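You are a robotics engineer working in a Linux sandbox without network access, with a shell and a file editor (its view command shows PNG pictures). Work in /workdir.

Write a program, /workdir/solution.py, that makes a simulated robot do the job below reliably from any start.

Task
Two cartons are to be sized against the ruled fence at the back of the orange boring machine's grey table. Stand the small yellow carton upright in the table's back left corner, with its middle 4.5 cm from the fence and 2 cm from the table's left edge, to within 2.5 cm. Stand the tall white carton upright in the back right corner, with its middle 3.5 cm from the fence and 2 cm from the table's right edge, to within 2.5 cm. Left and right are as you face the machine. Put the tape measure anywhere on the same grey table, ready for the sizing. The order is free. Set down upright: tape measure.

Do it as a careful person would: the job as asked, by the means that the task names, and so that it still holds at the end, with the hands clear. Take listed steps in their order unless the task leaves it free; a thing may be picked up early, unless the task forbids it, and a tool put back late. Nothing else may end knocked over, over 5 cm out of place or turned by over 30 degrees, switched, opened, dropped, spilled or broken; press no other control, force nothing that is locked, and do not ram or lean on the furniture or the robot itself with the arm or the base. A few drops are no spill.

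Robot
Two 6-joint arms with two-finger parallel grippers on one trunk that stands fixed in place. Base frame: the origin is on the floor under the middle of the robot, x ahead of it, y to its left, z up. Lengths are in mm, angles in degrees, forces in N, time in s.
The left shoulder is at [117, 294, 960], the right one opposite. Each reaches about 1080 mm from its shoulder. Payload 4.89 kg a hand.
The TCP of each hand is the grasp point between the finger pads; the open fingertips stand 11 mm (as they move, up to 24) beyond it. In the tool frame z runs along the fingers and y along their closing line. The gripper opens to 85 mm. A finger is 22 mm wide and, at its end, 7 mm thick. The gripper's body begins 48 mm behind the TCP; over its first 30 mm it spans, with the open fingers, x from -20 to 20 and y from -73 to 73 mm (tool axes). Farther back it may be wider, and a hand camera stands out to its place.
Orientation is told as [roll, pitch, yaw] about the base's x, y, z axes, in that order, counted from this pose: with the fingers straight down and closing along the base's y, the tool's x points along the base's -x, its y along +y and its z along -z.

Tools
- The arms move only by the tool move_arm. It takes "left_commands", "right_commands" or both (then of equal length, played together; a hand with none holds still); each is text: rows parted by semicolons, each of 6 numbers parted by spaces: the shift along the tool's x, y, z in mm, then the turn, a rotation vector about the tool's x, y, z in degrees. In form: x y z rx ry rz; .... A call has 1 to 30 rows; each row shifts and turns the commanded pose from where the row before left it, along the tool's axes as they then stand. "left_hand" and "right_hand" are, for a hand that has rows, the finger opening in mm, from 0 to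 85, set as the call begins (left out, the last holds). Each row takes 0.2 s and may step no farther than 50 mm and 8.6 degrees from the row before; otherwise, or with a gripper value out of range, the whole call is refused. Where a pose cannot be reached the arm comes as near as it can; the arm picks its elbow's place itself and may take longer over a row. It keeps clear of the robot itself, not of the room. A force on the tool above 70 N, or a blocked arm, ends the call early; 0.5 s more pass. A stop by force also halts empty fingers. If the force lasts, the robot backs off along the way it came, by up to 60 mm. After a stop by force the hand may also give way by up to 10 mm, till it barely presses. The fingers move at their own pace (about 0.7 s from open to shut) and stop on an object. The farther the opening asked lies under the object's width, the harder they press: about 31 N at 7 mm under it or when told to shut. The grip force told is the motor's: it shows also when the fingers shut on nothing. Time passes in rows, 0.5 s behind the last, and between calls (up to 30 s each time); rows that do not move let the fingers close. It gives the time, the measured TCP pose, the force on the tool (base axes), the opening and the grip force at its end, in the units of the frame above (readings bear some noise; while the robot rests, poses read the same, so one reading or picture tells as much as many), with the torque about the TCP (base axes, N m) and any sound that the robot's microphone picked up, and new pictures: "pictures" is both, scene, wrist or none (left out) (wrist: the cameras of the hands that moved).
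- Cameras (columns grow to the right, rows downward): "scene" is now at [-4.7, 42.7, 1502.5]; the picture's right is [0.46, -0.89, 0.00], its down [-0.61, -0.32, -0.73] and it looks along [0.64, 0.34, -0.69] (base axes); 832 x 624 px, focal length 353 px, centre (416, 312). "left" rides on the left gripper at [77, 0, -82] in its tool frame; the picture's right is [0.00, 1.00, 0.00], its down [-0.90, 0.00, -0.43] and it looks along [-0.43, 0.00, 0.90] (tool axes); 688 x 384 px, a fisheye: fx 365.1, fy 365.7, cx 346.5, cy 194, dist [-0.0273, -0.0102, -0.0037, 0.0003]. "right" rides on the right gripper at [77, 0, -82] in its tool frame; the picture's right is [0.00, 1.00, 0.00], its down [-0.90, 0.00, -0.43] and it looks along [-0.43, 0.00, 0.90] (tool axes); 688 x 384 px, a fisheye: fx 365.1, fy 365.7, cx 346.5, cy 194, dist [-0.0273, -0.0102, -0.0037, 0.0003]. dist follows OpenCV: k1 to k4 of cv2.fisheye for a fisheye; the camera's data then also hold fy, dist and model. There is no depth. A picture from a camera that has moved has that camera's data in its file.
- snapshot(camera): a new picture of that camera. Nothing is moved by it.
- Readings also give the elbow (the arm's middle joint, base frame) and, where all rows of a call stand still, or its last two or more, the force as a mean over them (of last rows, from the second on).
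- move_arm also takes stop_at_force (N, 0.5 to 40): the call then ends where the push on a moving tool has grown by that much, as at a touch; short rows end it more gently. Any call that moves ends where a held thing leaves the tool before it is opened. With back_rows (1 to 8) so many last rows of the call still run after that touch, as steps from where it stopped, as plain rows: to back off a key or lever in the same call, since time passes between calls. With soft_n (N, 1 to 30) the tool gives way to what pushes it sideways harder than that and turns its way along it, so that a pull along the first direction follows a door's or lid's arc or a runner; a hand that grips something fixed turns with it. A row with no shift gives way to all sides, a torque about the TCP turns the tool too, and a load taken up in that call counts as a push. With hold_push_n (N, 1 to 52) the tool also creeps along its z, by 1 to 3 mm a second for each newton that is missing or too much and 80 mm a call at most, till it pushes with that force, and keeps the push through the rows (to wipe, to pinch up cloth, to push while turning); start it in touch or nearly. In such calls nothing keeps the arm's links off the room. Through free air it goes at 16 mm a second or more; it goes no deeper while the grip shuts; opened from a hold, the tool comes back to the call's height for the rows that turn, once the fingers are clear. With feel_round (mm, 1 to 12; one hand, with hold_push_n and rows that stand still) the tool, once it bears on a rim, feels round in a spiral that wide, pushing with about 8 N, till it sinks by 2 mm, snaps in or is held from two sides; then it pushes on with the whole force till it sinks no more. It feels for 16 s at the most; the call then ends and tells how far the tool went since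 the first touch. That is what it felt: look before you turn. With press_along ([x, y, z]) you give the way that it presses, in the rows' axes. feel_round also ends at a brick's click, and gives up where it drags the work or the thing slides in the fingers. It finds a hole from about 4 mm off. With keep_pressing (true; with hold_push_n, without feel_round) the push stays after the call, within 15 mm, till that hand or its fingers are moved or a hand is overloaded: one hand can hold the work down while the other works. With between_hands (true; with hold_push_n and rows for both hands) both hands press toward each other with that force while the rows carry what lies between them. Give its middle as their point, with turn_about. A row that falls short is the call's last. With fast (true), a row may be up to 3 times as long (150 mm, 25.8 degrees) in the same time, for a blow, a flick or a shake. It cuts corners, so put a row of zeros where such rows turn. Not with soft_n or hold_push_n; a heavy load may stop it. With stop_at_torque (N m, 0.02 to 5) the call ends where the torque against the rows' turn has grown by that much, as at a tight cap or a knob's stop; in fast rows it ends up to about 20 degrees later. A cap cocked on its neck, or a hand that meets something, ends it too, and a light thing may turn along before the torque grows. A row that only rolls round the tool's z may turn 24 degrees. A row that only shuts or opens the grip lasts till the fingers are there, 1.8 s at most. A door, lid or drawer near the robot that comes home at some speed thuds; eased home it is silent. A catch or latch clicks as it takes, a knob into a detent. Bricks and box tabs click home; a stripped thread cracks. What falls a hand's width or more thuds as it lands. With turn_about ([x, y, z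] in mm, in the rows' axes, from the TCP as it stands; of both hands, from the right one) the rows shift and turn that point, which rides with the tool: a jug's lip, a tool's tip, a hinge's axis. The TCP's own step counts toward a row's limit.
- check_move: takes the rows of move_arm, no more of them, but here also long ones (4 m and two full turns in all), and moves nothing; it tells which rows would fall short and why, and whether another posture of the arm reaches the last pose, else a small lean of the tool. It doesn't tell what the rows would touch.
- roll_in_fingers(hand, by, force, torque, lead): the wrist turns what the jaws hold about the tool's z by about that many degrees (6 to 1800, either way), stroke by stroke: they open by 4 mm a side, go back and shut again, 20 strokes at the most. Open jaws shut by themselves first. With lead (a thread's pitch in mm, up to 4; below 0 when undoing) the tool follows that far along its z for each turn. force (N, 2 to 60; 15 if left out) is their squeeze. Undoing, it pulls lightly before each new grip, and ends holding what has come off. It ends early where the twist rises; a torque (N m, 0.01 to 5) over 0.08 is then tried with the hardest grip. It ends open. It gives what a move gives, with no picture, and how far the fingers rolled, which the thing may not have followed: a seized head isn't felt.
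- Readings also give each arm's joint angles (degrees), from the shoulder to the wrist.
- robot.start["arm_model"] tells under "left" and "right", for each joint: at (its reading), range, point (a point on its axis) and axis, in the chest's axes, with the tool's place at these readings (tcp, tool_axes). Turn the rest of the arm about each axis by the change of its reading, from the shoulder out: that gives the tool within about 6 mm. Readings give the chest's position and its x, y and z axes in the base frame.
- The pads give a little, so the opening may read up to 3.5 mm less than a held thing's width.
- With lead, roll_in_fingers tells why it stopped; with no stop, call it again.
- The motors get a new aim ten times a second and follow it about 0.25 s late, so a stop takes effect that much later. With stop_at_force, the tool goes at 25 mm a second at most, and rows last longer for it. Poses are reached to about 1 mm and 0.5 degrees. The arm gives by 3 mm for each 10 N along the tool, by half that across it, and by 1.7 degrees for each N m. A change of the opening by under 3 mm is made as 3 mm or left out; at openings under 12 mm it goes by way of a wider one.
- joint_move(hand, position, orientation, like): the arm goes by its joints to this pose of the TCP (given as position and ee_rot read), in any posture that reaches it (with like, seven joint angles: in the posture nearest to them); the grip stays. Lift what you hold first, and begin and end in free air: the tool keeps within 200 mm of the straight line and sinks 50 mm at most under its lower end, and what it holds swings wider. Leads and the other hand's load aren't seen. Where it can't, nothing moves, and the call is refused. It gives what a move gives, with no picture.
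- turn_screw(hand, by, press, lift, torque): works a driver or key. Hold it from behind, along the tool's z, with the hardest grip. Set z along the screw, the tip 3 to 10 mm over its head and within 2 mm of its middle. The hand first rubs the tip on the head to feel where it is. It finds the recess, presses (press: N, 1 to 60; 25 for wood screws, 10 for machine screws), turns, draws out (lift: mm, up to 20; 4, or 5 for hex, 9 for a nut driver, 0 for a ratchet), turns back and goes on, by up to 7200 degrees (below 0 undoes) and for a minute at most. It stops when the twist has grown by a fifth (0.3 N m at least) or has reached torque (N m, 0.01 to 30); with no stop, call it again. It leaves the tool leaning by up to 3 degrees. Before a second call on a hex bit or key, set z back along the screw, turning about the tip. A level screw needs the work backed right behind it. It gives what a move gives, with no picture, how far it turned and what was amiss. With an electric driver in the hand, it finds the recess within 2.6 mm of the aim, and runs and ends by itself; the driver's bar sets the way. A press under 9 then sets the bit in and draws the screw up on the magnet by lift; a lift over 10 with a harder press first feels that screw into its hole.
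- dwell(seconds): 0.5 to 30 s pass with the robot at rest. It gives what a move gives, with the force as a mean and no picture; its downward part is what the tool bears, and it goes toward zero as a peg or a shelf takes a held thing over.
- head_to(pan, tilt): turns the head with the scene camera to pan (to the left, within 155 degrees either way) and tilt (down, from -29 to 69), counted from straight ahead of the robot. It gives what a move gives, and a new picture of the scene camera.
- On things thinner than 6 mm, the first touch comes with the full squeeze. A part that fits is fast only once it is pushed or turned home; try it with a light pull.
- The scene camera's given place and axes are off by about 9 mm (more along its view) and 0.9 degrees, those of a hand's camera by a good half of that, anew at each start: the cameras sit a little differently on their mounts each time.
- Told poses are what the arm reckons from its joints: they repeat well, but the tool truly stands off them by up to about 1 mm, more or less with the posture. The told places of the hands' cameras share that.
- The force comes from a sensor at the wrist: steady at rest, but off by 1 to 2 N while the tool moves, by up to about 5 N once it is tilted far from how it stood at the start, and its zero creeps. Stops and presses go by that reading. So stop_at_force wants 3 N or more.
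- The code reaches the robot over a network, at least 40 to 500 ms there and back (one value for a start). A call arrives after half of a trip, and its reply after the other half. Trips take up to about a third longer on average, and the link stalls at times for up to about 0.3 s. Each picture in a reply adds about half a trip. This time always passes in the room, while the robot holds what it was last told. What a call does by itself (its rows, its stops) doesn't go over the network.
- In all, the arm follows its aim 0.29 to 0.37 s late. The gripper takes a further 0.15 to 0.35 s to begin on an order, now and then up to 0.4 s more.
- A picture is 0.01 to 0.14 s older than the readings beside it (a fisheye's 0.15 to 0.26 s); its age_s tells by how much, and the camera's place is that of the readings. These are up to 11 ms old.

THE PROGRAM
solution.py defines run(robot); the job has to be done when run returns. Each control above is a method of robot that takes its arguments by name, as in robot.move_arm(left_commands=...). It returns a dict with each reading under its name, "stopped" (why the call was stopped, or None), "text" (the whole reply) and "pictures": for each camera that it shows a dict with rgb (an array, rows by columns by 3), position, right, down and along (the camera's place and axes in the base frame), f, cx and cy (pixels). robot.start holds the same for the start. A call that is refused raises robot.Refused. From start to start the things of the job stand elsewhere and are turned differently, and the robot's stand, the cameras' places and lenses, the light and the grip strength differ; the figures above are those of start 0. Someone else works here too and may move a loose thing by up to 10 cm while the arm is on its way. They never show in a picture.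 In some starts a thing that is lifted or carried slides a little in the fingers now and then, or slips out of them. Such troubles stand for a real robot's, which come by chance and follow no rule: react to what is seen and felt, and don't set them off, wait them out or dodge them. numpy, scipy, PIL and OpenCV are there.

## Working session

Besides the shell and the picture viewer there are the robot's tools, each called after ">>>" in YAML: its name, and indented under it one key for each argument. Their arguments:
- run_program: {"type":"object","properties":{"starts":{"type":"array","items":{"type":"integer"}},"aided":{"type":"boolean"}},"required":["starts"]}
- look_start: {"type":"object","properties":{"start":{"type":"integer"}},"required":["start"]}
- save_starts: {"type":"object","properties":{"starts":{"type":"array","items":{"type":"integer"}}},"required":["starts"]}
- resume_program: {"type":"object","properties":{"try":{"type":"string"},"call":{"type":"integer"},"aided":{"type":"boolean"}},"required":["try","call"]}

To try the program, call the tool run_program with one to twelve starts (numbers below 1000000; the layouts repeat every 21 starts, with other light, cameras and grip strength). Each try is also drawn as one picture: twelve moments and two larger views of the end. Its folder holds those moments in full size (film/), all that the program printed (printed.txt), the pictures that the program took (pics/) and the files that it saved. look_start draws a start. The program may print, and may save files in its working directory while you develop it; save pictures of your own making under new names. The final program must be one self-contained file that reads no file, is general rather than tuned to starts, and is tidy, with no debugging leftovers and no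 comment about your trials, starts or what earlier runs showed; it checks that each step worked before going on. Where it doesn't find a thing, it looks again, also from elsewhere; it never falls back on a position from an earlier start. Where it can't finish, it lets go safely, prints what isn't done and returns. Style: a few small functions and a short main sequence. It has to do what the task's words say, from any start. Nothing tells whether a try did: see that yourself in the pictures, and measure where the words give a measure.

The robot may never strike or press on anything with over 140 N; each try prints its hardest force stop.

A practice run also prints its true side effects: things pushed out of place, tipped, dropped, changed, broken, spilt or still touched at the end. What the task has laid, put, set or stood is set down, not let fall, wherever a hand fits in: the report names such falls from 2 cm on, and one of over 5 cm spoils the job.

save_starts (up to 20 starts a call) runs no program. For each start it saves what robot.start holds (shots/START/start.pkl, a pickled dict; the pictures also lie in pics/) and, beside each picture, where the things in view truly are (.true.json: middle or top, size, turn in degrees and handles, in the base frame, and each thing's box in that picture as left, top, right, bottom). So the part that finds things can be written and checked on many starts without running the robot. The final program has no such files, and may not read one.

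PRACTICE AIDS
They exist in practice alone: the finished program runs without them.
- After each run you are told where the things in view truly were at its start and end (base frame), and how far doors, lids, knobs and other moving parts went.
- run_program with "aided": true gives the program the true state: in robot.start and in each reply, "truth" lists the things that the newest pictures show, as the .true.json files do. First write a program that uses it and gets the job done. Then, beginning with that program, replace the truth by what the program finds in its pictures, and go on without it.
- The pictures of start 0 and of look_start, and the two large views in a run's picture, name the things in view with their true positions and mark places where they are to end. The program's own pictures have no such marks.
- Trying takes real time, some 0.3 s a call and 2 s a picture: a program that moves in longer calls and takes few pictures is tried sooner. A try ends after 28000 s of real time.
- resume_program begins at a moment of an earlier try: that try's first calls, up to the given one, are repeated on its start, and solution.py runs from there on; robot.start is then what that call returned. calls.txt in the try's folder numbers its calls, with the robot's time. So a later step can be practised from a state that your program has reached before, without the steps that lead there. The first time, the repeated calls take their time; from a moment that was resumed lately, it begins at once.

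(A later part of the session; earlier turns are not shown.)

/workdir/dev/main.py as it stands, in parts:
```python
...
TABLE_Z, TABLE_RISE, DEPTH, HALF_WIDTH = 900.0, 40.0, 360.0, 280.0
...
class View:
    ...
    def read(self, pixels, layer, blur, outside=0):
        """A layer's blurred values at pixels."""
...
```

```bash
cd /workdir; cat dev/main.py
```

```text
"""Stand two cartons in the back corners of the boring machine's table and put the tape measure on it.

The left arm does the work and its hand camera does the seeing. Things are found by matching small
models of their shape and colours against the pictures. Lengths are in mm, angles in degrees.
"""
from collections import namedtuple
from itertools import product

import cv2
import numpy as np
from scipy.spatial.transform import Rotation

X, Y, Z = np.eye(3)
DOWN = np.diag([-1.0, 1.0, -1.0])
SHOULDER = np.array([117.0, 294.0, 960.0])

# The machine, in the table's frame: origin at the middle of the fence's foot, x to the back, y to the left.
TABLE_Z, TABLE_RISE, DEPTH, HALF_WIDTH = 900.0, 40.0, 360.0, 280.0
TABLE_LINES = [((x, -HALF_WIDTH, z), (x, HALF_WIDTH, z)) for x, z in ((-359, 0), (-290, 0), (-230, 0), (-170, 0), (24, 30))]
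TABLE_LINES += [((-DEPTH, y, 0), (0, y, 0)) for y in (-HALF_WIDTH, HALF_WIDTH)]
TABLE_TOP = [(x, y, 0) for x, y in product(np.linspace(10 - DEPTH, -10, 6), np.linspace(10 - HALF_WIDTH, HALF_WIDTH - 10, 9))]
FIXTURES = {
    "bench": ((-900, -900, -200), (300, 900, -TABLE_RISE)),
    "table": ((-DEPTH, -HALF_WIDTH, -TABLE_RISE), (0, HALF_WIDTH, 0)),
    "fence": ((0, -HALF_WIDTH, 0), (25, HALF_WIDTH, 30)),
    "fence stops": ((-3, -225, 0), (30, 225, 60)),
    "bit": ((-80, -70, 60), (150, 70, 220)),
    "head and lever": ((-140, -140, 220), (150, 100, 700)),
    "left neighbour": ((-430, 525, -TABLE_RISE), (150, 900, 30)),
    "right neighbour": ((-430, -900, -TABLE_RISE), (150, -480, 120)),
}
SEARCH_SPOTS = [(-400, 0), (-400, 300), (-400, -250), (-180, 400), (-150, 150), (-150, -200)]
WORK_SPOTS = [(-265, 20), (-265, 160), (-265, -120)]

SEEN = 0.22         # the least match that counts as a sighting of the thing that is looked for
GLIMPSED = 0.28     # and of another thing
TOLERANCE = 15      # a carton farther than this from its place is put there again
WIDEST_GRIP = 76
SAFE_Z = TABLE_Z + 200

Pose = namedtuple("Pose", "p R")
Model = namedtuple("Model", "size cue points normals colours edges edge_normals")
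Camera = namedtuple("Camera", "mount gains")
Plan = namedtuple("Plan", "width grasp route")
YELLOW, PRINTED, PLAIN, BLUE, RED, PALE, WHITE, DARK, GREY, BRIGHT, LINES, _, STEPS, _ = range(14)
FINGER = np.array([(112, 240), (160, 240), (215, 325), (300, 335), (348, 384), (145, 384), (112, 305)])


# ---------------------------------------------------------------- geometry

def turn(axis, degrees):
    return Rotation.from_rotvec(np.multiply.outer(degrees, axis), degrees=True).as_matrix()


def placed(pose, points):
    """Points of a pose's own frame in the outer frame; the pose may be a stack of poses."""
    return np.asarray(points) @ np.swapaxes(pose.R, -1, -2) + (pose.p[:, None] if pose.p.ndim > 1 else pose.p)


def compose(a, b):
    return Pose(a.p + a.R @ b.p, a.R @ b.R)


def inverse(pose):
    return Pose(-pose.p @ pose.R, pose.R.T)


def shifted(pose, by):
    return Pose(pose.p + by, pose.R)


def backed_off(tool, distance):
    return shifted(tool, -distance * tool.R[:, 2])


def path(poses, step, degrees):
    """The poses with as many between them as keeps each step within the limits."""
    result = [poses[0]]
    for a, b in zip(poses, poses[1:]):
        swing = Rotation.from_matrix(b.R @ a.R.T).as_rotvec(degrees=True)
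        count = int(max(np.linalg.norm(b.p - a.p) / step, np.linalg.norm(swing) / degrees)) + 1
        result += [Pose(a.p + t * (b.p - a.p), turn(swing, t) @ a.R) for t in np.linspace(0, 1, count + 1)[1:]]
    return result


def climb(score, start, steps, rounds=12, samples=60):
    """Maximise score over parameter vectors by sampling round the best ones so far."""
    random = np.random.default_rng(0)
    best, spread = np.array(start, float), np.diag(np.square(steps))
    for _ in range(rounds):
        trials = random.multivariate_normal(best, spread, samples)
        elite = trials[np.argsort(-score(trials))[:samples // 6]]
        spread = 0.4 * spread + 0.6 * (elite - best).T @ (elite - best) / len(elite)
        best = elite.mean(0)
    return best, score(best[None])[0]


# ---------------------------------------------------------------- the things

def prism(outline, thickness, rounding, paint, cue, step):
    """Sample the faces and the slightly rounded edges of an (x, z) outline that is drawn out along y."""
    def spread(length):
        count = max(round(length / step), 1)
        return (np.arange(count) + 0.5) / count

    corners = np.insert(np.array(outline, float), 1, 0, axis=1)
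    sides = np.roll(corners, -1, 0) - corners
    outward = np.cross(sides, Y) / np.linalg.norm(sides, axis=1)[:, None]
    size = np.ptp(corners, axis=0) + thickness * Y
    faces = [(size * [a - 0.5, s / 2, b - 0.5], s * Y) for s, a, b in product((-1, 1), spread(size[0]), spread(size[2]))]
    faces = [(p, n) for p, n in faces if (np.sum((p - corners) * outward, 1) < -2).all()]
    edges = []
    for corner, side, normal, before in zip(corners, sides, outward, np.roll(outward, 1, 0)):
        along = [corner + a * side for a in spread(np.linalg.norm(side))]
        across = [(b - 0.5) * thickness * Y for b in spread(thickness)]
        faces += [(a + b, normal) for a, b in product(along, across)]
        edges += [(a + s * thickness / 2 * Y, side / len(along), normal, s * Y) for a, s in product(along, (-1, 1))]
        edges += [(corner + b, thickness * Y / len(across), normal, before) for b in across]
    points, normals = np.array(faces).transpose(1, 0, 2)
    middle, span, *edge_normals = np.array(edges).transpose(1, 0, 2)
    middle = middle - rounding * sum(edge_normals)
    colours = np.array([paint(*p, n) for p, n in faces])
    return Model(size, cue, points, normals, colours, (middle - span / 2, middle + span / 2), edge_normals)


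def rectangle(length, height):
    return np.array([(-1, -1), (-1, 1), (1, 1), (1, -1)]) * (length / 2, height / 2)


def paint_white(x, y, z, normal):
    return RED if normal[1] < -0.5 and -25 < x < 3 and 14 < z < 54 else WHITE


def paint_yellow(x, y, z, normal):
    if abs(normal[2]) > 0.5:
        return YELLOW if abs(x + 3) > 22 or abs(y) > 5 else PRINTED if z > 0 else PLAIN
    if normal[1] < -0.5:
        return PALE if abs(x - 4) < 15 and abs(z + 15) < 7 else YELLOW
    return YELLOW if z > 25 else PALE


def paint_tape(x, y, z, normal):
    if abs(normal[1]) < 0.5:
        return BLUE if abs(y) < 4 and x > 14 and z > 14 else DARK
    label = abs(x + 3) < 20 and abs(z) < 12 if y < 0 else abs(x - 3) < 11
    return (GREY if label else BLUE) if np.hypot(x + 1, z - 1) < 26 else DARK


class Thing:
    """A thing of the job: its models, where it belongs on the table, and where it was last seen."""

    def __init__(self, name, shape, place=None, aims=()):
        self.name, self.place, self.aims = name, place, aims
        self.model, self.sketch = prism(*shape, step=8), prism(*shape, step=22)
        self.pose, self.done = None, False

    def height(self, R):
        return abs(R[..., 2, :]) @ self.model.size


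def things_of_the_job():
    """The tallest comes first, as it is in the way of the others. Cartons aim a little clear of fence and edge."""
    case = [(-36, -33.5), (-35, 3), (-30, 19), (-17, 30), (-2, 33.5), (14, 30), (27, 20), (34, 4), (36, -33.5)]
    return [
        Thing("white carton", (rectangle(70, 135), 35, 0.3, paint_white, BRIGHT), (-35, 20 - HALF_WIDTH), [(-42, 24 - HALF_WIDTH)]),
        Thing("tape measure", (case, 32, 0.4, paint_tape, BLUE), None, [(-195, -100), (-195, 100), (-195, 0)]),
        Thing("yellow carton", (rectangle(88, 72), 24, 1.3, paint_yellow, YELLOW), (-45, HALF_WIDTH - 20), [(-51, HALF_WIDTH - 22)]),
    ]


# ---------------------------------------------------------------- seeing

def ramp(value, zero, one):
    return np.clip((value - zero) / (one - zero), 0, 1)


def edge_map(tone):
    """The doubled direction of the edge at each pixel, as a complex number that nears length 1 at a strong edge."""
    slope = (cv2.Sobel(tone, -1, 0, 1) - 1j * cv2.Sobel(tone, -1, 1, 0)) / 8
    return (slope ** 2).mean(2) / ((abs(slope) ** 2).mean(2) + 0.03 ** 2)


def feature_maps(rgb, gains):
    """Layers for the colour classes, for all edges, and for those that are no thin lines; 0 on the fingers."""
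    fine, coarse = (cv2.GaussianBlur(np.float32(image * gains), (0, 0), 1) for image in (rgb, cv2.medianBlur(rgb, 7)))
    hue, sat, val = cv2.split(cv2.cvtColor(fine, cv2.COLOR_RGB2HSV))
    hue = (hue + 60) % 360 - 60
    grey = ramp(sat, 0.40, 0.27)
    yellow = ramp(abs(hue - 56), 16, 11) * ramp(sat, 0.45, 0.6)
    ink = 1 - val / (cv2.morphologyEx(val, cv2.MORPH_CLOSE, np.ones((13, 13))) + 1e-3)
    ink = ramp(cv2.GaussianBlur(ink, (0, 0), 2), 0.03, 0.08)
    colours = np.dstack([
        yellow, yellow * ink, yellow * (1 - ink),
        ramp(abs(hue - 225), 35, 25) * ramp(sat, 0.22, 0.35),
        ramp(abs(hue), 18, 13) * ramp(sat, 0.35, 0.5),
        grey * ramp(val, 0.2, 0.35),
        grey * ramp(val, 0.2, 0.8),
        ramp(val, 0.42, 0.28),
        grey,
        grey * ramp(val, 0.55, 0.7)])
    clear = cv2.fillPoly(np.ones_like(val), [np.int32(FINGER * [side, 1] + [340, 0]) for side in (-1, 1)], 0)
    yellow = cv2.GaussianBlur(cv2.medianBlur(yellow, 5), (0, 0), 1)
    lines, steps = (edge_map(tone) * clear for tone in (np.log(fine + 0.1), np.dstack([np.log(coarse + 0.1), yellow])))
    return np.float32(np.dstack([colours * clear[..., None], lines.real, lines.imag, steps.real, steps.imag]))


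class View:
    """A picture of the hand camera."""

    def __init__(self, picture, camera):
        """The camera's told place is corrected by a turn and a shift in its own axes, its colours by their gains."""
        axes = np.array([picture[k] for k in ("right", "down", "along")], float)
        self.eye, self.axes = picture["position"] - camera.mount[3:] @ axes, axes @ turn(camera.mount[:3] @ axes, 1)
        self.picture, self.maps = picture, {0: feature_maps(picture["rgb"], camera.gains)}

    def pixels(self, points):
        """Where points show in the fisheye, as column + row * 1j."""
        x, y, z = np.moveaxis(np.float32(points - self.eye) @ np.float32(self.axes.T), -1, 0)
        radius = np.hypot(x, y) + 1e-6
        angle = np.arctan2(radius, z).clip(0, 1.5)
        scale = angle * np.polyval(np.float32([*self.picture["dist"][::-1], 1]), angle ** 2) / radius
        return self.picture["cx"] + self.picture["f"] * scale * x + 1j * (self.picture["cy"] + self.picture["fy"] * scale * y)

    def read(self, pixels, layer, blur, outside=0):
        """A layer's blurred values at pixels."""
        if blur not in self.maps:
            self.maps[blur] = cv2.GaussianBlur(self.maps[0], (0, 0), blur)
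        maps = self.maps[blur]
        rows, columns = np.rint(pixels.imag).astype(int), np.rint(pixels.real).astype(int)
        r, c = rows.clip(0, maps.shape[0] - 1), columns.clip(0, maps.shape[1] - 1)
        return np.where((r == rows) & (c == columns), maps[r, c, layer], outside)

    def follows(self, a, b, layer, blur):
        """How well the picture's edges follow short lines from pixels a to pixels b."""
        edge = self.read((a + b) / 2, layer, blur) - 1j * self.read((a + b) / 2, layer + 1, blur)
        return (edge * ((b - a) / (abs(b - a) + 1e-6)) ** 2).real

    def match(self, model, poses, blur):
        """How well each pose of the model explains the picture, by its colours, its edges and its weakest side."""
        def facing(points, normals):
            return np.einsum("hji,hj->hi", poses.R, self.eye - poses.p) @ normals.T - np.sum(points * normals, 1)

        area = facing(model.points, model.normals).clip(1e-6) * np.where(model.colours <= RED, 3, 1)
        colour = self.read(self.pixels(placed(poses, model.points)), model.colours, blur, outside=0.5)
        one, other = (facing(model.edges[0], normals) > 0 for normals in model.edge_normals)
        outline, crease = one ^ other, one & other & (np.sum(np.prod(model.edge_normals, 0), 1) < 0.5)
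        a, b = (self.pixels(placed(poses, ends)) for ends in model.edges)
        edge, length = self.follows(a, b, STEPS, blur), abs(b - a) + 1e-6
        outward = 1j * (b - a) / length * np.sign(((a - self.pixels(poses.p)[:, None]) / (b - a + 1e-6)).imag)
        sides = [np.average(edge, 1, length * outline * (outward * 1j ** way).real.clip(0) ** 2 + 1e-6)
                 for way in np.arange(0, 4, 0.5).tolist()]
        overall = np.average(edge, 1, length * (outline + 0.4 * crease) + 1e-6)
        return np.average(colour, 1, area) * (0.05 + 0.6 * overall + 0.35 * np.min(sides, 0))


def refine(views, thing, pose, steps):
    """The best match near a pose, on the same level, and its score; steps are for shifts along x, y and turns about x, y, z."""
    def poses(q):
        R = turn(q[..., 2:], 1) @ pose.R
        rise = (thing.height(R) - thing.height(pose.R)) / 2
        return Pose(pose.p + np.stack([q[..., 0], q[..., 1], rise], -1), R)

    def score(blur):
        return lambda q: np.mean([view.match(thing.model, poses(q), blur) for view in views], 0)

    freedoms = np.count_nonzero(steps)
    rough, _ = climb(score(3), np.zeros(5), steps, 2 * freedoms, 14 * freedoms)
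    best, value = climb(score(0), rough, 2 * np.sign(steps), 2 * freedoms, 14 * freedoms)
    return poses(best), value


def table_match(views, q, blur):
    """Match of the table's lines; each row of q is its x, y and yaw, then the camera's error on its mount."""
    lines = [np.linspace(a, b, 40) for a, b in TABLE_LINES]
    starts, ends = np.vstack([line[:-1] for line in lines]), np.vstack([line[1:] for line in lines])
    origin, total = np.insert(q[:, :2], 2, TABLE_Z, axis=1), 0
    for view in views:
        error = turn(q[:, 3:6] @ view.axes, 1)
        seen_at = view.eye + np.einsum("hij,hj->hi", error, origin - view.eye) + q[:, 6:] @ view.axes
        table = Pose(seen_at, error @ turn(Z, q[:, 2]))
        total += view.follows(view.pixels(placed(table, starts)), view.pixels(placed(table, ends)), LINES, blur).mean(1) / len(views)
    return total - 1e-4 * np.sum((q[:, 3:] / [0.3, 0.3, 0.3, 3, 3, 3]) ** 2, 1)


def spot_table(view):
    """The table's rough place, as a grey top of its size that is framed by its lines."""
    q = np.array([(*row, 0, 0, 0, 0, 0, 0) for row in product(range(850, 1200, 10), range(0, 550, 10), (-8, -4, 0, 4, 8))])
    tables = Pose(np.insert(q[:, :2], 2, TABLE_Z, axis=1), turn(Z, q[:, 2]))
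    q = q[np.argsort(-view.read(view.pixels(placed(tables, TABLE_TOP)), GREY, 0).mean(1))[:1000]]
    return q[np.argmax(table_match([view], q, 4))]


def table_colour(view, table):
    pixels, rgb = view.pixels(placed(table, TABLE_TOP)), view.picture["rgb"]
    return np.median(rgb[np.int32(pixels.imag).clip(0, len(rgb) - 1), np.int32(pixels.real).clip(0, rgb.shape[1] - 1)], 0)


def on_table(table, point, margin=0):
    x, y, _ = np.moveaxis(placed(inverse(table), point), -1, 0)
    return (abs(x + DEPTH / 2) < DEPTH / 2 - margin) & (abs(y) < HALF_WIDTH - margin)
< truncated lines 302-347 >
...compose(inverse(a), b) for a, b in zip(poses, poses[1:])]
    numbers = [(*step.p, *Rotation.from_matrix(step.R).as_rotvec(degrees=True)) for step in steps]
    return "; ".join(" ".join(f"{n:.3f}" for n in row) for row in numbers)


class Arm:
    """One arm with its gripper and hand camera."""

    def __init__(self, robot, side):
        self.robot, self.side = robot, side
        self.state, self.camera = robot.start, Camera(np.zeros(6), np.full(3, 1 / 255))

    @property
    def pose(self):
        R = Rotation.from_euler("xyz", self.state[f"{self.side}_ee_rot"], degrees=True).as_matrix()
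        return Pose(np.array(self.state[f"{self.side}_position"], float), R @ DOWN)

    def move(self, *poses, step=45, **options):
        """Go through the poses and settle at the last; False if the arm was stopped on the way."""
        steps = path([self.pose, *poses, poses[-1]], step, 8)
        for i in range(0, len(steps) - 1, 30):
            self.state = self.robot.move_arm(**{f"{self.side}_commands": rows(steps[i:i + 31])}, **options)
            if self.state["stopped"]:
                return False
        return True

    def reaches(self, *poses):
        steps = path([self.pose, *poses], 400, 60)
        return "every row is in reach" in self.robot.check_move(**{f"{self.side}_commands": rows(steps)})["text"]

    def set_opening(self, opening):
        self.move(self.pose, **{f"{self.side}_hand": float(min(opening, 85))})

    def holds(self, width):
        return self.state[f"{self.side}_finger_force"] > 2 and abs(self.state[f"{self.side}_opening"] - width - 2) < 6

    def look(self):
        return View(self.robot.snapshot(camera=self.side)["pictures"][self.side], self.camera)


# ---------------------------------------------------------------- planning

def hand_spheres(width):
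    """The hand, from wide of a thing to shut on it, as rows of x, y, z and radius in the tool's frame."""
    spheres = [(77, 0, -85, 26), (45, 0, -95, 22), (0, 0, -90, 42), (0, 0, -140, 45), (0, 0, -190, 45), (0, 0, -242, 62)]
    for opening, side in product((width, min(width + 24, 85)), (-1, 1)):
        half, tip = opening / 2, 24 - 13 * (opening / 85) ** 2.5
        spheres += [(x, side * (half + 3.5), tip - 3.5, 3.5) for x in (-7.5, 7.5)]
        spheres += [(0, side * (half + 6), tip - 24, 11), (0, side * (half + 14), tip - 48, 15), (0, side * (44 + half / 4), -62, 20)]
    return np.array(spheres)


def clearance(tools, spheres, boxes):
    """For each of a stack of tool poses, the least gap between its spheres and the boxes."""
    middles = placed(tools, spheres[:, :3])
    gaps = [np.linalg.norm((abs((middles - box.p) @ box.R) - half).clip(0), axis=-1) - spheres[:, 3] for box, half in boxes]
    return np.min(gaps, (0, 2))


def grasps(thing):
    """For each level closing line and lean of the hand: the width, the tool's axes, and grasp points with their merit."""
    model, pose = thing.model, thing.pose
    for k, sign, lean in product(range(3), (1, -1), range(-60, 61, 10)):
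        if model.size[k] > WIDEST_GRIP or abs(pose.R[2, k]) > 0.5:
            continue
        closing = sign * pose.R[:, k]
        ahead = np.cross(closing, Z) / np.linalg.norm(np.cross(closing, Z))
        up = np.cross(ahead, closing)
        R = turn(closing, -lean) @ np.column_stack([-ahead, closing, -up])
        offsets = np.array([a * ahead + b * up for a, b in product(range(-48, 49, 4), range(-9, 70, 3))])
        towards_palm = -R[:, 2]
        depth = np.max(model.points @ pose.R.T @ towards_palm) - offsets @ towards_palm
        inset = np.delete(model.size / 2 - abs((offsets + 4 * R[:, 2]) @ pose.R), k, 1).min(1)
        good = (depth < 33) & (inset > 3)
        if good.any():
            yield model.size[k], R, offsets[good], inset[good].clip(0, 18)


def ranked_grasps(thing, targets, boxes):
    """Grasps that are clear of everything both where the thing is and at a target, the best first."""
    options = []
    for (width, R, offsets, merit), (rank, target) in product(grasps(thing), enumerate(targets)):
        change = target.R @ thing.pose.R.T
        ends = [(thing.pose.p, offsets, R), (target.p, offsets @ change.T, change @ R)]
        if any(axes[2, 2] > -0.45 or axes[1, 1] < -0.6 for _, _, axes in ends):
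            continue
        spheres = np.vstack([hand_spheres(width) - [0, 0, back, 0] for back in (0, 30, 70, 120)])
        gap, cost = 8, 0.3 * width + 0.1 * rank - merit
        for middle, offset, axes in ends:
            gap = np.minimum(gap, clearance(Pose(middle + offset, axes), spheres, boxes))
            cost = cost + 0.3 * np.hypot(offset[:, 0], offset[:, 1]) + 15 * (1 + axes[2, 2]) - 2 * axes[1, 1]
        cost = np.where(gap > 1.5, cost - 2 * gap, np.inf)
        if np.isfinite(cost.min()):
            options.append((cost.min(), width, Pose(thing.pose.p + offsets[cost.argmin()], R), target))
    return [option[1:] for option in sorted(options, key=lambda option: option[0])]


def carry_route(thing, width, grasp, target, table, boxes):
    """The tool's poses on a clear way to above the target, so high that a thing that slides in the fingers cannot drag."""
    hold = compose(inverse(thing.pose), grasp)
    outline = placed(inverse(hold), thing.model.edges[0])
    spheres = np.vstack([hand_spheres(width), np.insert(outline, 3, 0, axis=1)])
    nearest = placed(inverse(table), thing.pose.p)[:2].clip((-290, -220), (-100, 220))
    for rise, spot in product((28, 70, 120), [nearest, *WORK_SPOTS]):
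        level = TABLE_Z + max(thing.height(thing.pose.R), thing.height(target.R)) + rise
        stations = [thing.pose, Pose(placed(table, (*spot, 0)), thing.pose.R), target]
        route = [Pose(np.append(tool.p[:2], level), tool.R) for tool in (compose(station, hold) for station in stations)]
        if clearance(Pose(*map(np.array, zip(*path(route, 15, 8)))), spheres, boxes).min() > 10:
            return route
    return None


def axis_to_raise(thing):
    """The thing's own direction that a quarter turn in the fingers should bring up next."""
    up = thing.pose.R[2]
    return Z if abs(up[2]) < 0.5 and (abs(up[0]) > 0.5 or thing.model.size[0] <= WIDEST_GRIP) else X


def target_lists(thing, table):
    """Where to take the thing next: its place if it stands, else a turn towards upright; failing that, a handier spot."""
    def resting(spots, up, across):
        turns = [np.array([np.cross(sign * across, up), sign * across, up]) for sign in (1, -1)]
        return [Pose(placed(table, (*spot, thing.height(R) / 2)), table.R @ R) for spot, R in product(spots, turns)]

    up = np.eye(3)[np.argmax(abs(thing.pose.R[2]))]
    up = up * np.sign(up @ thing.pose.R[2])
    if up[2] > 0.5:
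        return resting(thing.aims, Z, Y), resting(WORK_SPOTS, Z, Y)
    raised = axis_to_raise(thing)
    return resting(WORK_SPOTS, raised, up) + resting(WORK_SPOTS, raised, np.cross(up, raised)), resting(WORK_SPOTS, up, raised)


# ---------------------------------------------------------------- the job

class Job:
    """The working arm and what it knows of the table and the things."""

    def __init__(self, robot):
        self.arm, self.things, self.table = Arm(robot, "left"), things_of_the_job(), None

    def off_the_machine(self, pose, gap=180):
        past = max(placed(inverse(self.table), pose.p)[0] + gap, 0)
        return shifted(pose, -past * self.table.R[:, 0])

    def aloft(self, pose):
        """A pose near the given one that is above the things and well in front of the machine's head."""
        return self.off_the_machine(shifted(pose, max(SAFE_Z - pose.p[2], 0) * Z), 250)

    def travel(self, pose, opening=85):
        return self.arm.move(self.aloft(self.arm.pose), self.aloft(pose), pose, left_hand=float(min(opening, 85)))

    def survey(self):
        """Measure the table from three sides, and with it how the camera really sits on the hand."""
        for x, y in ((600, 380), (600, 150), (560, 550)):
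            self.arm.move(Pose(np.array([x, y, 1250.0]), DOWN))
            views = [self.arm.look()]
            q = spot_table(views[0])
            self.table = Pose(np.append(q[:2], TABLE_Z), turn(Z, q[2]))
            for spot, yaw in (((-330, 100, 250), -70), ((-330, 0, 290), 0), ((-330, -100, 250), 70)):
                self.arm.move(Pose(placed(self.table, spot), turn(Z, yaw) @ turn(Y, -5) @ DOWN))
                views.append(self.arm.look())
            q, _ = climb(lambda q: table_match(views, q, 4), q, [5, 5, 1, 0.3, 0.3, 0.3, 3, 3, 3], 10, 180)
            q, score = climb(lambda q: table_match(views, q, 1.5), q, [2, 2, 0.3, 0.2, 0.2, 0.2, 2, 2, 2], 25, 180)
            if score > 0.25:
                self.table = Pose(np.append(q[:2], TABLE_Z), turn(Z, q[2]))
                self.arm.camera = Camera(q[3:], 0.45 / table_colour(views[2], self.table))
                self.notice([View(views[0].picture, self.arm.camera)])
                return True
        return False

    def notice(self, views, sought=None):
        """Update the poses of the things that show in the views; True if the sought one does."""
        seen = []
        for thing in self.things:
            pose, score = detect(views, thing, self.table, thing is sought)
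            if score > (SEEN if thing is sought else GLIMPSED):
                thing.pose = pose
                seen.append(thing)
        return sought in seen

    def views_of(self, spot):
        """Look at a spot from two sides, leaning the hand the more the farther off it lies."""
        lean = np.clip((np.linalg.norm(spot - SHOULDER) - 600) / 9, 0, 32)
        middle = np.array([spot[0] - 35 - 3.8 * lean, spot[1] + (SHOULDER[1] - spot[1]) * lean / 200, TABLE_Z + 260])
        side = 60 * Y * (1 if self.arm.pose.p[1] > spot[1] else -1)
        near, far = (self.off_the_machine(Pose(middle + way, turn(Y, -lean) @ DOWN)) for way in (side, -side))
        self.travel(near)
        views = [self.arm.look()]
        self.arm.move(far)
        return views + [self.arm.look()]

    def find(self, thing):
        """Look where the thing was last, then all over the bench, until it is seen from nearby."""
        spots = [placed(self.table, (*spot, 0)) for spot in SEARCH_SPOTS]
        if thing.pose is not None:
            spots.insert(0, thing.pose.p)
        for _ in range(len(spots) + 3):
            spot = spots.pop(0)
            if self.notice(self.views_of(spot), thing):
                if np.linalg.norm((thing.pose.p - spot)[:2]) < 60:
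                    return True
                spots.insert(0, thing.pose.p)
            if not spots:
                break
        thing.pose = None
        return False

    def in_place(self, thing):
        if thing.pose.R[2, 2] < 0.99:
            return False
        x, y, _ = placed(inverse(self.table), thing.pose.p)
        if thing.place is None:
            return -220 < x < -40 and abs(y) < HALF_WIDTH - 110
        return np.hypot(x - thing.place[0], y - thing.place[1]) < TOLERANCE

    def obstacles(self, thing):
        boxes = [(Pose(placed(self.table, np.mean(box, 0)), self.table.R), np.ptp(box, axis=0) / 2) for box in FIXTURES.values()]
        return boxes + [(other.pose, other.model.size / 2) for other in self.things if other is not thing and other.pose]

    def plan(self, thing):
        """The best way to take the thing one step on that is clear and within reach, with its target."""
        boxes = self.obstacles(thing)
        for targets in target_lists(thing, self.table):
            free = [target for target in targets
                    if all(np.linalg.norm((other.pose.p - target.p)[:2]) > 110 for other in self.things if other is not thing and other.pose)]
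            for width, grasp, target in ranked_grasps(thing, free, boxes)[:40]:
                route = carry_route(thing, width, grasp, target, self.table, boxes)
                way_in = [self.aloft(backed_off(grasp, 120)), backed_off(grasp, 120), grasp]
                if route and self.arm.reaches(*way_in, *route, shifted(route[-1], -60 * Z)):
                    return Plan(width, grasp, route)
        return None

    def still_there(self, thing):
        pose, score = refine([self.arm.look()], thing, thing.pose, [3, 3, 0, 0, 3])
        return score > 0.15 and np.linalg.norm(pose.p - thing.pose.p) < 8

    def pick_up(self, thing, plan):
        """Come near, see that the thing has not been moved, feel the way in and grip it."""
        arm = self.arm
        if not (self.travel(backed_off(plan.grasp, 120), plan.width + 24) and self.still_there(thing)
                and arm.move(backed_off(plan.grasp, 50)) and arm.move(plan.grasp, step=5, stop_at_force=6)):
            return False
        arm.set_opening(plan.width - 5)
        return arm.holds(plan.width)

    def carry(self, plan):
        """Take the gripped thing to above its target, or back if the way is barred. False if it has slipped out."""
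        if not self.arm.move(*plan.route, step=20) and self.arm.holds(plan.width):
            self.arm.move(plan.route[0], step=20)
        return self.arm.holds(plan.width)

    def set_down(self, thing):
        """Lower the thing until it touches what is under it."""
        floor = TABLE_Z if on_table(self.table, thing.pose.p) else TABLE_Z - TABLE_RISE
        fall = thing.pose.p[2] - thing.height(thing.pose.R) / 2 - floor
        self.arm.move(shifted(self.arm.pose, -(fall + 15) * Z), step=4, stop_at_force=4)

    def handle(self, thing, plan):
        """One pick and place; whatever happens, it ends with the hand open and drawn back."""
        if self.pick_up(thing, plan):
            held = compose(inverse(plan.grasp), thing.pose)
            arrived = self.carry(plan)
            thing.pose = compose(self.arm.pose, held)
            if arrived:
                self.set_down(thing)
        self.arm.set_opening(plan.width + 24)
        self.arm.move(backed_off(self.arm.pose, 75), step=15)

    def settle(self, thing):
        """Look, and handle the thing, until it is seen in its place. True if it had to be handled."""
        for attempt in range(10):
            thing.done = self.find(thing) and self.in_place(thing)
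            plan = None if thing.done or thing.pose is None else self.plan(thing)
            if plan is None:
                break
            self.handle(thing, plan)
        return attempt > 0


def run(robot):
    Arm(robot, "right").move(Pose(np.array([420.0, -330.0, 1200.0]), DOWN))
    job = Job(robot)
    if not job.survey():
        print("Nothing is done: the machine's table was not found.")
        return
    for _ in range(4):
        handled = [job.settle(thing) for thing in job.things]
        if not any(handled):
            break
    job.travel(Pose(np.array([500.0, 400.0, 1200.0]), DOWN))
    for thing in job.things:
        print(f"The {thing.name} stands in its place." if thing.done else f"Not done: the {thing.name}.")
```

```bash
cd /workdir; cat dev/wrap.py dev/sabotage.py dev/tr.sh; dev/tr.sh runs/014_start8 | tail -60
```

```text
# ======================= DEV WRAPPER =======================
import pickle, time, traceback, builtins
LOG=[]; TRUTH={}; NAMES={'white carton':'sash stop box','yellow carton':'bouillon box','tape measure':'tape measure'}
np.set_printoptions(precision=1,suppress=True,linewidth=200)
def tr(*a):
    with open('trace.txt','a') as f: builtins.print(*a,file=f)
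def desc(p): return 'None' if p is None else '%s up%s yaw%.0f'%(p.p.round(),p.R[2].round(1),np.degrees(np.arctan2(p.R[1,0],p.R[0,0])) if abs(p.R[2,0])<.7 else np.degrees(np.arctan2(p.R[1,2],p.R[0,2])))
def tdesc(n):
    t=TRUTH.get(NAMES[n]); return '' if t is None else 'TRUE %s y%s t%s'%(np.array(t['centre']),t['yaw'],t['tilt'])
class Spy:
    def __init__(s,r): s.r=r; s.start=r.start; s.Refused=r.Refused; s.tag=''; s.job=None; s.n=0
    def __getattr__(s,k):
        def f(**kw):
            r=getattr(s.r,k)(**kw); s.n+=1
            for t in r.get('truth') or []: TRUTH[t['name']]=t
            if k=='snapshot':
                p=dict(r['pictures'][kw['camera']]); p['rgb']=cv2.imencode('.png',p['rgb'])[1]
                LOG.append((s.tag,kw['camera'],p,r.get('truth'),dict(camera=tuple(s.job.arm.camera),table=s.job.table and tuple(s.job.table),tool=tuple(s.job.arm.pose),n=s.n)))
            if k=='move_arm' and r['stopped']: tr('      stop',s.n,r['time_s'],r['left_position'],r['left_wrist_force'],r['stopped'][:80])
            if 'heard' in r.get('text',''): tr('      ',[l for l in r['text'].split('\n') if 'heard' in l])
            if k=='move_arm' and 'short' in r['text']: tr('      SHORT',[l for l in r['text'].split('\n') if 'short' in l])
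            return r
        return f
def hook(name,after):
    old=getattr(Job,name)
    def f(self,*a):
        spy=self.arm.robot; spy.job=self; was=spy.tag
        spy.tag=(a[0].name.split()[0]+' ' if a and isinstance(a[0],Thing) else '')+name
        t0=time.process_time(); n0=spy.n; r=old(self,*a); spy.tag=was
        tr('%-22s'%((a[0].name.split()[0]+' ' if a and isinstance(a[0],Thing) else '')+name),'#%d-%d %.0fs cpu%.1f'%(n0,spy.n,self.arm.state['time_s'],time.process_time()-t0),*after(self,r,*a)); return r
    setattr(Job,name,f)
def lean(R): return 'lean%.0f yaw%.0f'%(np.degrees(np.arctan2(-R[2,0],-R[2,2])),np.degrees(np.arctan2(-R[0,1],R[1,1])))
hook('survey',lambda j,r:(r,desc(j.table),j.arm.camera.mount,j.arm.camera.gains*2550))
hook('find',lambda j,r,t:(r,desc(t.pose),tdesc(t.name)))
hook('plan',lambda j,r,t:(None,) if r is None else (r.width,(r.grasp.p-t.pose.p),lean(r.grasp.R),'via',r.route[1].p.round(),'to',desc(compose(r.route[-1],compose(inverse(r.grasp),t.pose))),lean(r.route[-1].R)))
hook('pick_up',lambda j,r,t,p:(r,j.arm.state['left_opening'],j.arm.state['left_finger_force'],tdesc(t.name)))
hook('still_there',lambda j,r,t:(r,tdesc(t.name)))
hook('carry',lambda j,r,p:(j.arm.state['left_opening'],))
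hook('set_down',lambda j,r,t:(tdesc(t.name),))
_detect=detect
def detect(views,thing,table,may):
    r=_detect(views,thing,table,may)
    if may or r[1]>GLIMPSED: tr('      detect'+'*'*may,thing.name,'%.2f'%r[1],desc(r[0]))
    return r
_run=run
def run(robot):
    try: _run(Spy(robot))
    finally: pickle.dump(LOG,open('log.pkl','wb'))

# ---- dev only: let each thing go, tilted, on its first carry
_handle=Job.handle; _carry=Job.carry; DONE=set()
def handle(self,thing,plan):
    self.cur=thing; return _handle(self,thing,plan)
def carry(self,plan):
    if self.cur.name in DONE: return _carry(self,plan)
    DONE.add(self.cur.name); rnd=np.random.default_rng(int(abs(plan.grasp.p.sum())*1000))
    way=path(plan.route,20,8); f=rnd.choice([0,0.3,0.6,0.85]); k=int(f*(len(way)-1)); p=way[k]
    if k==0: p=shifted(p,-40*Z)
    ax=np.cross(p.R[:,1],Z); a=rnd.choice([-1,1])*(22 if self.cur.name[0]=='w' else 32)
    self.arm.move(plan.route[0] if k else p,*way[:k],p,Pose(p.p,turn(ax,a)@p.R),step=30); self.arm.set_opening(85)
    self.arm.move(shifted(p,40*Z)); tr('SABOTAGE',f,a); return False
Job.handle=handle; Job.carry=carry
#!/bin/bash
# compact trace: tr.sh run
grep -v -e 'still_there.*True' -e '^      stop.*as much' -e '^      detect ' -e '^carry' $1/trace.txt | sed -e 's/ cpu[0-9.]*//; s/  */ /g; s/\.\([] ]\)/\1/g; s/-0\([] ]\)/0\1/g; s/\[ /[/g; s/\.0\b//g' | awk '/detect\*/{sc=sc" "$4; next} /find/{print $0" sc"sc; sc=""; next} {print}' | cut -c1-${2:-170}
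survey #1-9 13s True [1086 300 900] up[0 0 1] yaw0 [0.8 0.3 -0.2 -3.8 -1 3.8] [9.8 10.2 10.3]
white find #9-13 22s True [672 189 928] up[0 0 1] yaw180 TRUE [671 190 927] y180 t0 sc 0.66
white plan #13-17 22s 35 [-8 0 45] lean60 yaw0 via [788 189 1063] to [1044 44 1018] up[0 0 1] yaw180 lean60 yaw-0
white pick_up #17-22 38s True 34.5 24.4 TRUE [671 189 928] y180 t0
SABOTAGE 0.85 22
white find #27-35 70s True [1043 201 938] up[-0.1 1 0.2] yaw119 TRUE [1042 201 937] y120 t77 sc 0.42 0.52
white plan #35-35 70s None
tape find #35-39 87s True [680 304 894] up[0 0 1] yaw-88 TRUE [680 305 893] y-88 t1 sc 0.34
tape plan #39-40 87s 32 [0 0 18] lean10 yaw-88 via [796 304 995] to [891 200 977] up[0 0 1] yaw0 lean10 yaw-0
tape pick_up #40-45 105s True 32 22.9 TRUE [679 305 893] y-88 t0
SABOTAGE 0.6 32
tape find #50-54 122s True [852 285 934] up[0 0 1] yaw-47 TRUE [850 285 933] y-48 t1 sc 0.48
tape plan #54-55 122s 32 [0 0 3] lean10 yaw-47 via [852 285 995] to [891 200 992] up[0 0 1] yaw0 lean10 yaw-0
tape pick_up #55-60 138s True 32 27.9 TRUE [851 286 934] y-47 t0
tape set_down #61-62 145s TRUE [889 199 934] y0 t0
tape find #64-68 153s True [891 199 934] up[0 0 1] yaw0 TRUE [889 199 933] y0 t1 sc 0.55
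yellow find #68-72 163s True [673 435 896] up[0 0 1] yaw-179 TRUE [672 436 896] y180 t0 sc 0.51
yellow plan #72-78 163s 24 [0 0 21] lean30 yaw1 via [796 435 1000] to [1036 558 979] up[0 0 1] yaw180 lean30 yaw-0
yellow pick_up #78-83 179s True 23.5 21.7 TRUE [672 436 896] y-180 t0
SABOTAGE 0 -32
yellow find #88-96 203s True [680 365 872] up[0 -1 0] yaw-178 TRUE [680 365 872] y-179 t90 sc 0.34 0.38
yellow plan #96-97 203s 72 [0 0 12] lean40 yaw2 via [796 365 1016] to [821 320 1016] up[1 0 0] yaw0 lean-50 yaw90
yellow pick_up #97-102 220s True 70.8 17.4 TRUE [680 366 872] y-179 t90
yellow set_down #103-104 231s TRUE [822 319 944] y-135 t90
yellow find #106-110 241s True [823 319 944] up[1 0 0] yaw0 TRUE [822 319 944] y130 t90 sc 0.44
yellow plan #110-111 241s 24 [0 0 12] lean0 yaw0 via [823 319 1016] to [821 320 1004] up[1 0 0] yaw90 lean0 yaw90
yellow pick_up #111-116 258s True 23.5 21.7 TRUE [822 320 944] y144 t90
yellow set_down #117-118 267s TRUE [821 319 944] y-63 t90
yellow find #120-124 276s True [822 319 944] up[1 0 0] yaw89 TRUE [821 319 944] y1 t90 sc 0.40
yellow plan #124-125 276s 24 [0.3 20 3 ] lean-60 yaw89 via [823 339 1016] to [821 320 996] up[0 0 1] yaw180 lean30 yaw-0
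yellow pick_up #125-130 296s True 23.5 23.4 TRUE [823 319 944] y-2 t90
yellow set_down #131-132 305s TRUE [821 320 936] y180 t0
yellow find #134-138 313s True [821 320 936] up[0 0 1] yaw180 TRUE [821 320 936] y180 t0 sc 0.47
yellow plan #138-142 313s 24 [0 0 21] lean30 yaw0 via [821 320 1000] to [1036 558 979] up[0 0 1] yaw180 lean30 yaw-0
yellow pick_up #142-147 329s True 23.5 24 TRUE [821 320 936] y180 t0
yellow set_down #148-149 336s TRUE [1037 558 966] y179 t0
yellow find #151-155 343s True [1031 558 951] up[-0.4 0 0.9] yaw179 TRUE [1030 557 949] y180 t21 sc 0.34
yellow plan #155-163 343s 24 [-8 -0.1 18 ] lean50 yaw0 via [979 520 1029] to [1036 558 1009] up[0 0 1] yaw180 lean27 yaw-0
yellow pick_up #163-168 366s True 23.5 21.6 TRUE [1030 559 949] y179 t21
yellow set_down #169-170 375s TRUE [1033 557 937] y-180 t1
yellow find #172-176 383s True [1034 558 936] up[0 0 1] yaw-180 TRUE [1033 557 936] y180 t0 sc 0.46
white find #176-180 394s True [1041 202 939] up[-0.2 1 0.2] yaw119 TRUE [1042 201 937] y120 t77 sc 0.49
white plan #180-180 394s None
tape find #180-184 415s True [892 199 934] up[0 0 1] yaw0 TRUE [889 199 933] y0 t1 sc 0.52
yellow find #184-188 425s True [1034 557 936] up[0 0 1] yaw180 TRUE [1033 557 936] y180 t0 sc 0.46
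```

```bash
cd /workdir; sed -n 298,350p dev/main.py; grep -n -A6 -B6 'yellow set_down *#148' runs/014_start8/trace.txt | cut -c1-220; sed -n 145,152p runs/014_start8/calls.txt | cut -c1-400
```

```text
def on_table(table, point, margin=0):
    x, y, _ = np.moveaxis(placed(inverse(table), point), -1, 0)
    return (abs(x + DEPTH / 2) < DEPTH / 2 - margin) & (abs(y) < HALF_WIDTH - margin)


def matches(views, thing, spots, rest, tilt):
    """The two best poses, with their scores, of a thing that rests at one of the spots, tilted as given but turned any way."""
    middles = spots + thing.height(rest) / 2 * Z
    cue = np.max([view.read(view.pixels(middles + thing.height(rest) / 4 * Z), thing.model.cue, 16) for view in views], 0)
    middles = middles[np.argsort(-cue)[:np.clip(np.sum(cue > 0.005), 1, 700)]]
    turns = turn(Z, np.arange(0, 360, 20)) @ rest
    scores = np.array([sum(view.match(thing.sketch, Pose(middles, np.tile(R, (len(middles), 1, 1))), 4) for view in views)
                       for R in turns])
    for _ in range(2):
        i, j = np.unravel_index(scores.argmax(), scores.shape)
        yield refine(views, thing, Pose(middles[j], turns[i]), [5, 5, tilt, tilt, 8])
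        scores[np.ix_(np.arange(i - 3, i + 4) % len(turns), np.linalg.norm(middles - middles[j], axis=1) < 40)] = -1


def right_way_round(views, thing, pose):
    """Of a pose and its three half turns, which have the same outline, the one that the thing's markings fit best."""
    turns = pose.R @ np.array([np.eye(3), *turn(np.eye(3), 180)])
    scores = sum(view.match(thing.model, Pose(np.tile(pose.p, (4, 1)), turns), 0) for view in views)
    return Pose(pose.p, turns[np.argmax(scores * (1 + 0.015 * turns[:, 2, 2]))])


def detect(views, thing, table, may_lean):
    """The likeliest pose of a thing on the bench or the table, and its score. Lying and leaning must fit better to count."""
    def best(found):
        return max(found, key=lambda sighting: sighting[1])

    spots = placed(table, [(x, y, 0) for x, y in product(range(-490, 0, 10), range(-470, 620, 10))])
    spots -= np.outer(~on_table(table, spots), TABLE_RISE * Z)
    faces = [np.eye(3), *turn(X, [90, 180, 270]), *turn(Y, [90, 270])]
    found = [(pose, score * (1 if abs(face[2, 2]) > 0.5 else 0.87)) for face in faces for pose, score in matches(views, thing, spots, face, 0)]
    pose, score = best(found)
    if may_lean and 0.08 < score < 0.33:
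        spots = spots[np.linalg.norm((spots - pose.p)[:, :2], axis=1) < 70]
        for face, axis, angle in product(faces, (X, Y), (-22, 22)):
            found += [(pose, 0.75 * score) for pose, score in matches(views, thing, spots, turn(axis, angle) @ face, 7)]
    pose, score = best(found)
    return right_way_round(views, thing, pose), score


# ---------------------------------------------------------------- the arm

def rows(poses):
    """The steps from each pose to the next, in the tool's own axes, as the arm takes them."""
    steps = [compose(inverse(a), b) for a, b in zip(poses, poses[1:])]
    numbers = [(*step.p, *Rotation.from_matrix(step.R).as_rotvec(degrees=True)) for step in steps]
    return "; ".join(" ".join(f"{n:.3f}" for n in row) for row in numbers)


69-yellow find            #134-138 313s cpu6.8 True [821. 320. 936.] up[0. 0. 1.] yaw180 TRUE [821. 320. 936.] y180.0 t0
70-yellow plan            #138-142 313s cpu0.2 24.0 [ 0.  0. 21.] lean30 yaw-0 via [ 821.  320. 1000.] to [1036.  558.  979.] up[0. 0. 1.] yaw180 lean30 yaw-0
71-yellow still_there     #143-144 322s cpu0.2 True TRUE [821. 320. 936.] y180.0 t0
72-yellow pick_up         #142-147 329s cpu0.3 True 23.5 24.0 TRUE [821. 320. 936.] y180.0 t0
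73-carry                  #147-148 334s cpu0.0 23.5
74-      stop 149 335.5 [1037.3, 557.7, 986.2] [-1.4, 1.7, 1.9] stopped in row 6 (left hand): the force on the tool changed by as much as was as
75:yellow set_down        #148-149 336s cpu0.0 TRUE [1037.  558.  966.] y179.0 t0
76-      detect tape measure 0.32 [890. 200. 934.] up[0. 0. 1.] yaw13
77-      detect* yellow carton 0.34 [1031.  558.  951.] up[-0.4 -0.   0.9] yaw179
78-yellow find            #151-155 343s cpu13.6 True [1031.  558.  951.] up[-0.4 -0.   0.9] yaw179 TRUE [1030.  557.  949.] y180.0 t21
79-yellow plan            #155-163 343s cpu0.2 24.0 [-8.  -0.1 18. ] lean50 yaw-0 via [ 979.  520. 1029.] to [1036.  558. 1009.] up[0. 0. 1.] yaw180 lean27 yaw-0
80-yellow still_there     #164-165 360s cpu0.2 True TRUE [1030.  557.  949.] y180.0 t21
81-yellow pick_up         #163-168 366s cpu0.3 True 23.5 21.6 TRUE [1030.  559.  949.] y179.0 t21
145 323.9 s move_arm
146 327.0 s move_arm
147 328.7 s move_arm
148 333.7 s move_arm
149 335.5 s move_arm
150 337.2 s move_arm
151 339.3 s move_arm
152 341.7 s move_arm
```

```bash
cd /workdir; dev/tr.sh runs/014_start12 | head -70; ls runs/014_start8
```

```text
survey #1-9 16s True [1035 249 900] up[0 0 1] yaw0 [-0.1 0.1 -0.2 0.5 -2.3 8.1] [10.4 10.8 10.8]
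white find #9-13 25s True [637 260 928] up[0 0 1] yaw180 TRUE [639 260 927] y180 t0 sc 0.58
white plan #13-14 25s 35 [0 0 54] lean50 yaw0 via [770 130 1063] to [993 -7 1009] up[0 0 1] yaw180 lean50 yaw-0
white pick_up #14-19 44s True 36.4 35.4 TRUE [639 261 928] y-180 t0
SABOTAGE 0.85 -22
white find #24-32 72s True [918 -130 878] up[0 -1 0] yaw-177 TRUE [919 -129 877] y-178 t90 sc 0.43 0.50
white plan #32-58 72s None
tape find #58-62 94s True [645 566 894] up[0 0 1] yaw-125 TRUE [645 565 893] y55 t1 sc 0.50
tape plan #62-63 94s 32 [0 0 12] lean10 yaw55 via [745 470 995] to [840 150 983] up[0 0 1] yaw180 lean10 yaw-0
tape pick_up #63-68 114s True 32 22.6 TRUE [644 565 893] y55 t1
SABOTAGE 0.3 -32
tape find #73-77 133s True [764 438 934] up[0 0 1] yaw54 TRUE [764 437 933] y54 t1 sc 0.57
tape plan #77-78 133s 32 [0 0 3] lean10 yaw54 via [764 438 995] to [840 150 992] up[0 0 1] yaw0 lean10 yaw-0
tape pick_up #78-83 152s True 32 22.1 TRUE [762 438 934] y54 t0
tape set_down #84-85 161s TRUE [839 150 934] y0 t0
tape find #87-91 170s True [839 150 934] up[0 0 1] yaw1 TRUE [839 150 933] y0 t1 sc 0.56
yellow find #91-95 182s True [683 665 896] up[0 0 1] yaw-180 TRUE [684 665 896] y180 t0 sc 0.46
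yellow plan #95-98 182s 24 [0 0 12] lean10 yaw0 via [745 470 1000] to [984 507 988] up[0 0 1] yaw180 lean10 yaw-0
yellow pick_up #98-103 202s True 23.7 18.4 TRUE [684 666 896] y-179 t0
SABOTAGE 0.3 -32
yellow find #108-112 220s True [716 513 936] up[0 0 1] yaw-176 TRUE [717 513 936] y-176 t0 sc 0.61
yellow plan #112-115 220s 24 [0 0 12] lean10 yaw4 via [745 470 1000] to [984 507 988] up[0 0 1] yaw180 lean10 yaw-0
yellow pick_up #115-120 240s True 23.7 18.6 TRUE [716 514 936] y-176 t0
yellow set_down #121-122 249s TRUE [984 508 936] y-180 t0
yellow find #124-128 259s True [982 508 936] up[0 0 1] yaw-180 TRUE [984 508 936] y-180 t0 sc 0.47
white find #128-132 272s True [918 -130 878] up[0 -1 0] yaw-177 TRUE [919 -129 877] y-178 t90 sc 0.53
white plan #132-158 272s None
tape find #158-162 295s True [839 150 934] up[0 0 1] yaw1 TRUE [839 150 933] y0 t1 sc 0.56
yellow find #162-166 307s True [982 508 936] up[0 0 1] yaw-180 TRUE [984 508 936] y-180 t0 sc 0.48
calls.txt
film
film.png
log.pkl
pics
printed.txt
solution.py
trace.txt
```

```bash
cd /workdir; cp dev/main.py dev/main_v3.py
python3 - <<'E'
s=open('dev/main.py').read()
s=s.replace('[(-42, 24 - HALF_WIDTH)]','[(-46, 24 - HALF_WIDTH)]').replace('[(-51, HALF_WIDTH - 22)]','[(-56, HALF_WIDTH - 22)]')
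s=s.replace('TOLERANCE = 15 ','TOLERANCE = 18 ')
open('dev/main.py','w').write(s)
E
cat dev/main.py dev/wrap.py > solution.py; python3 -c "import solution"
```

```text
(no output)
```

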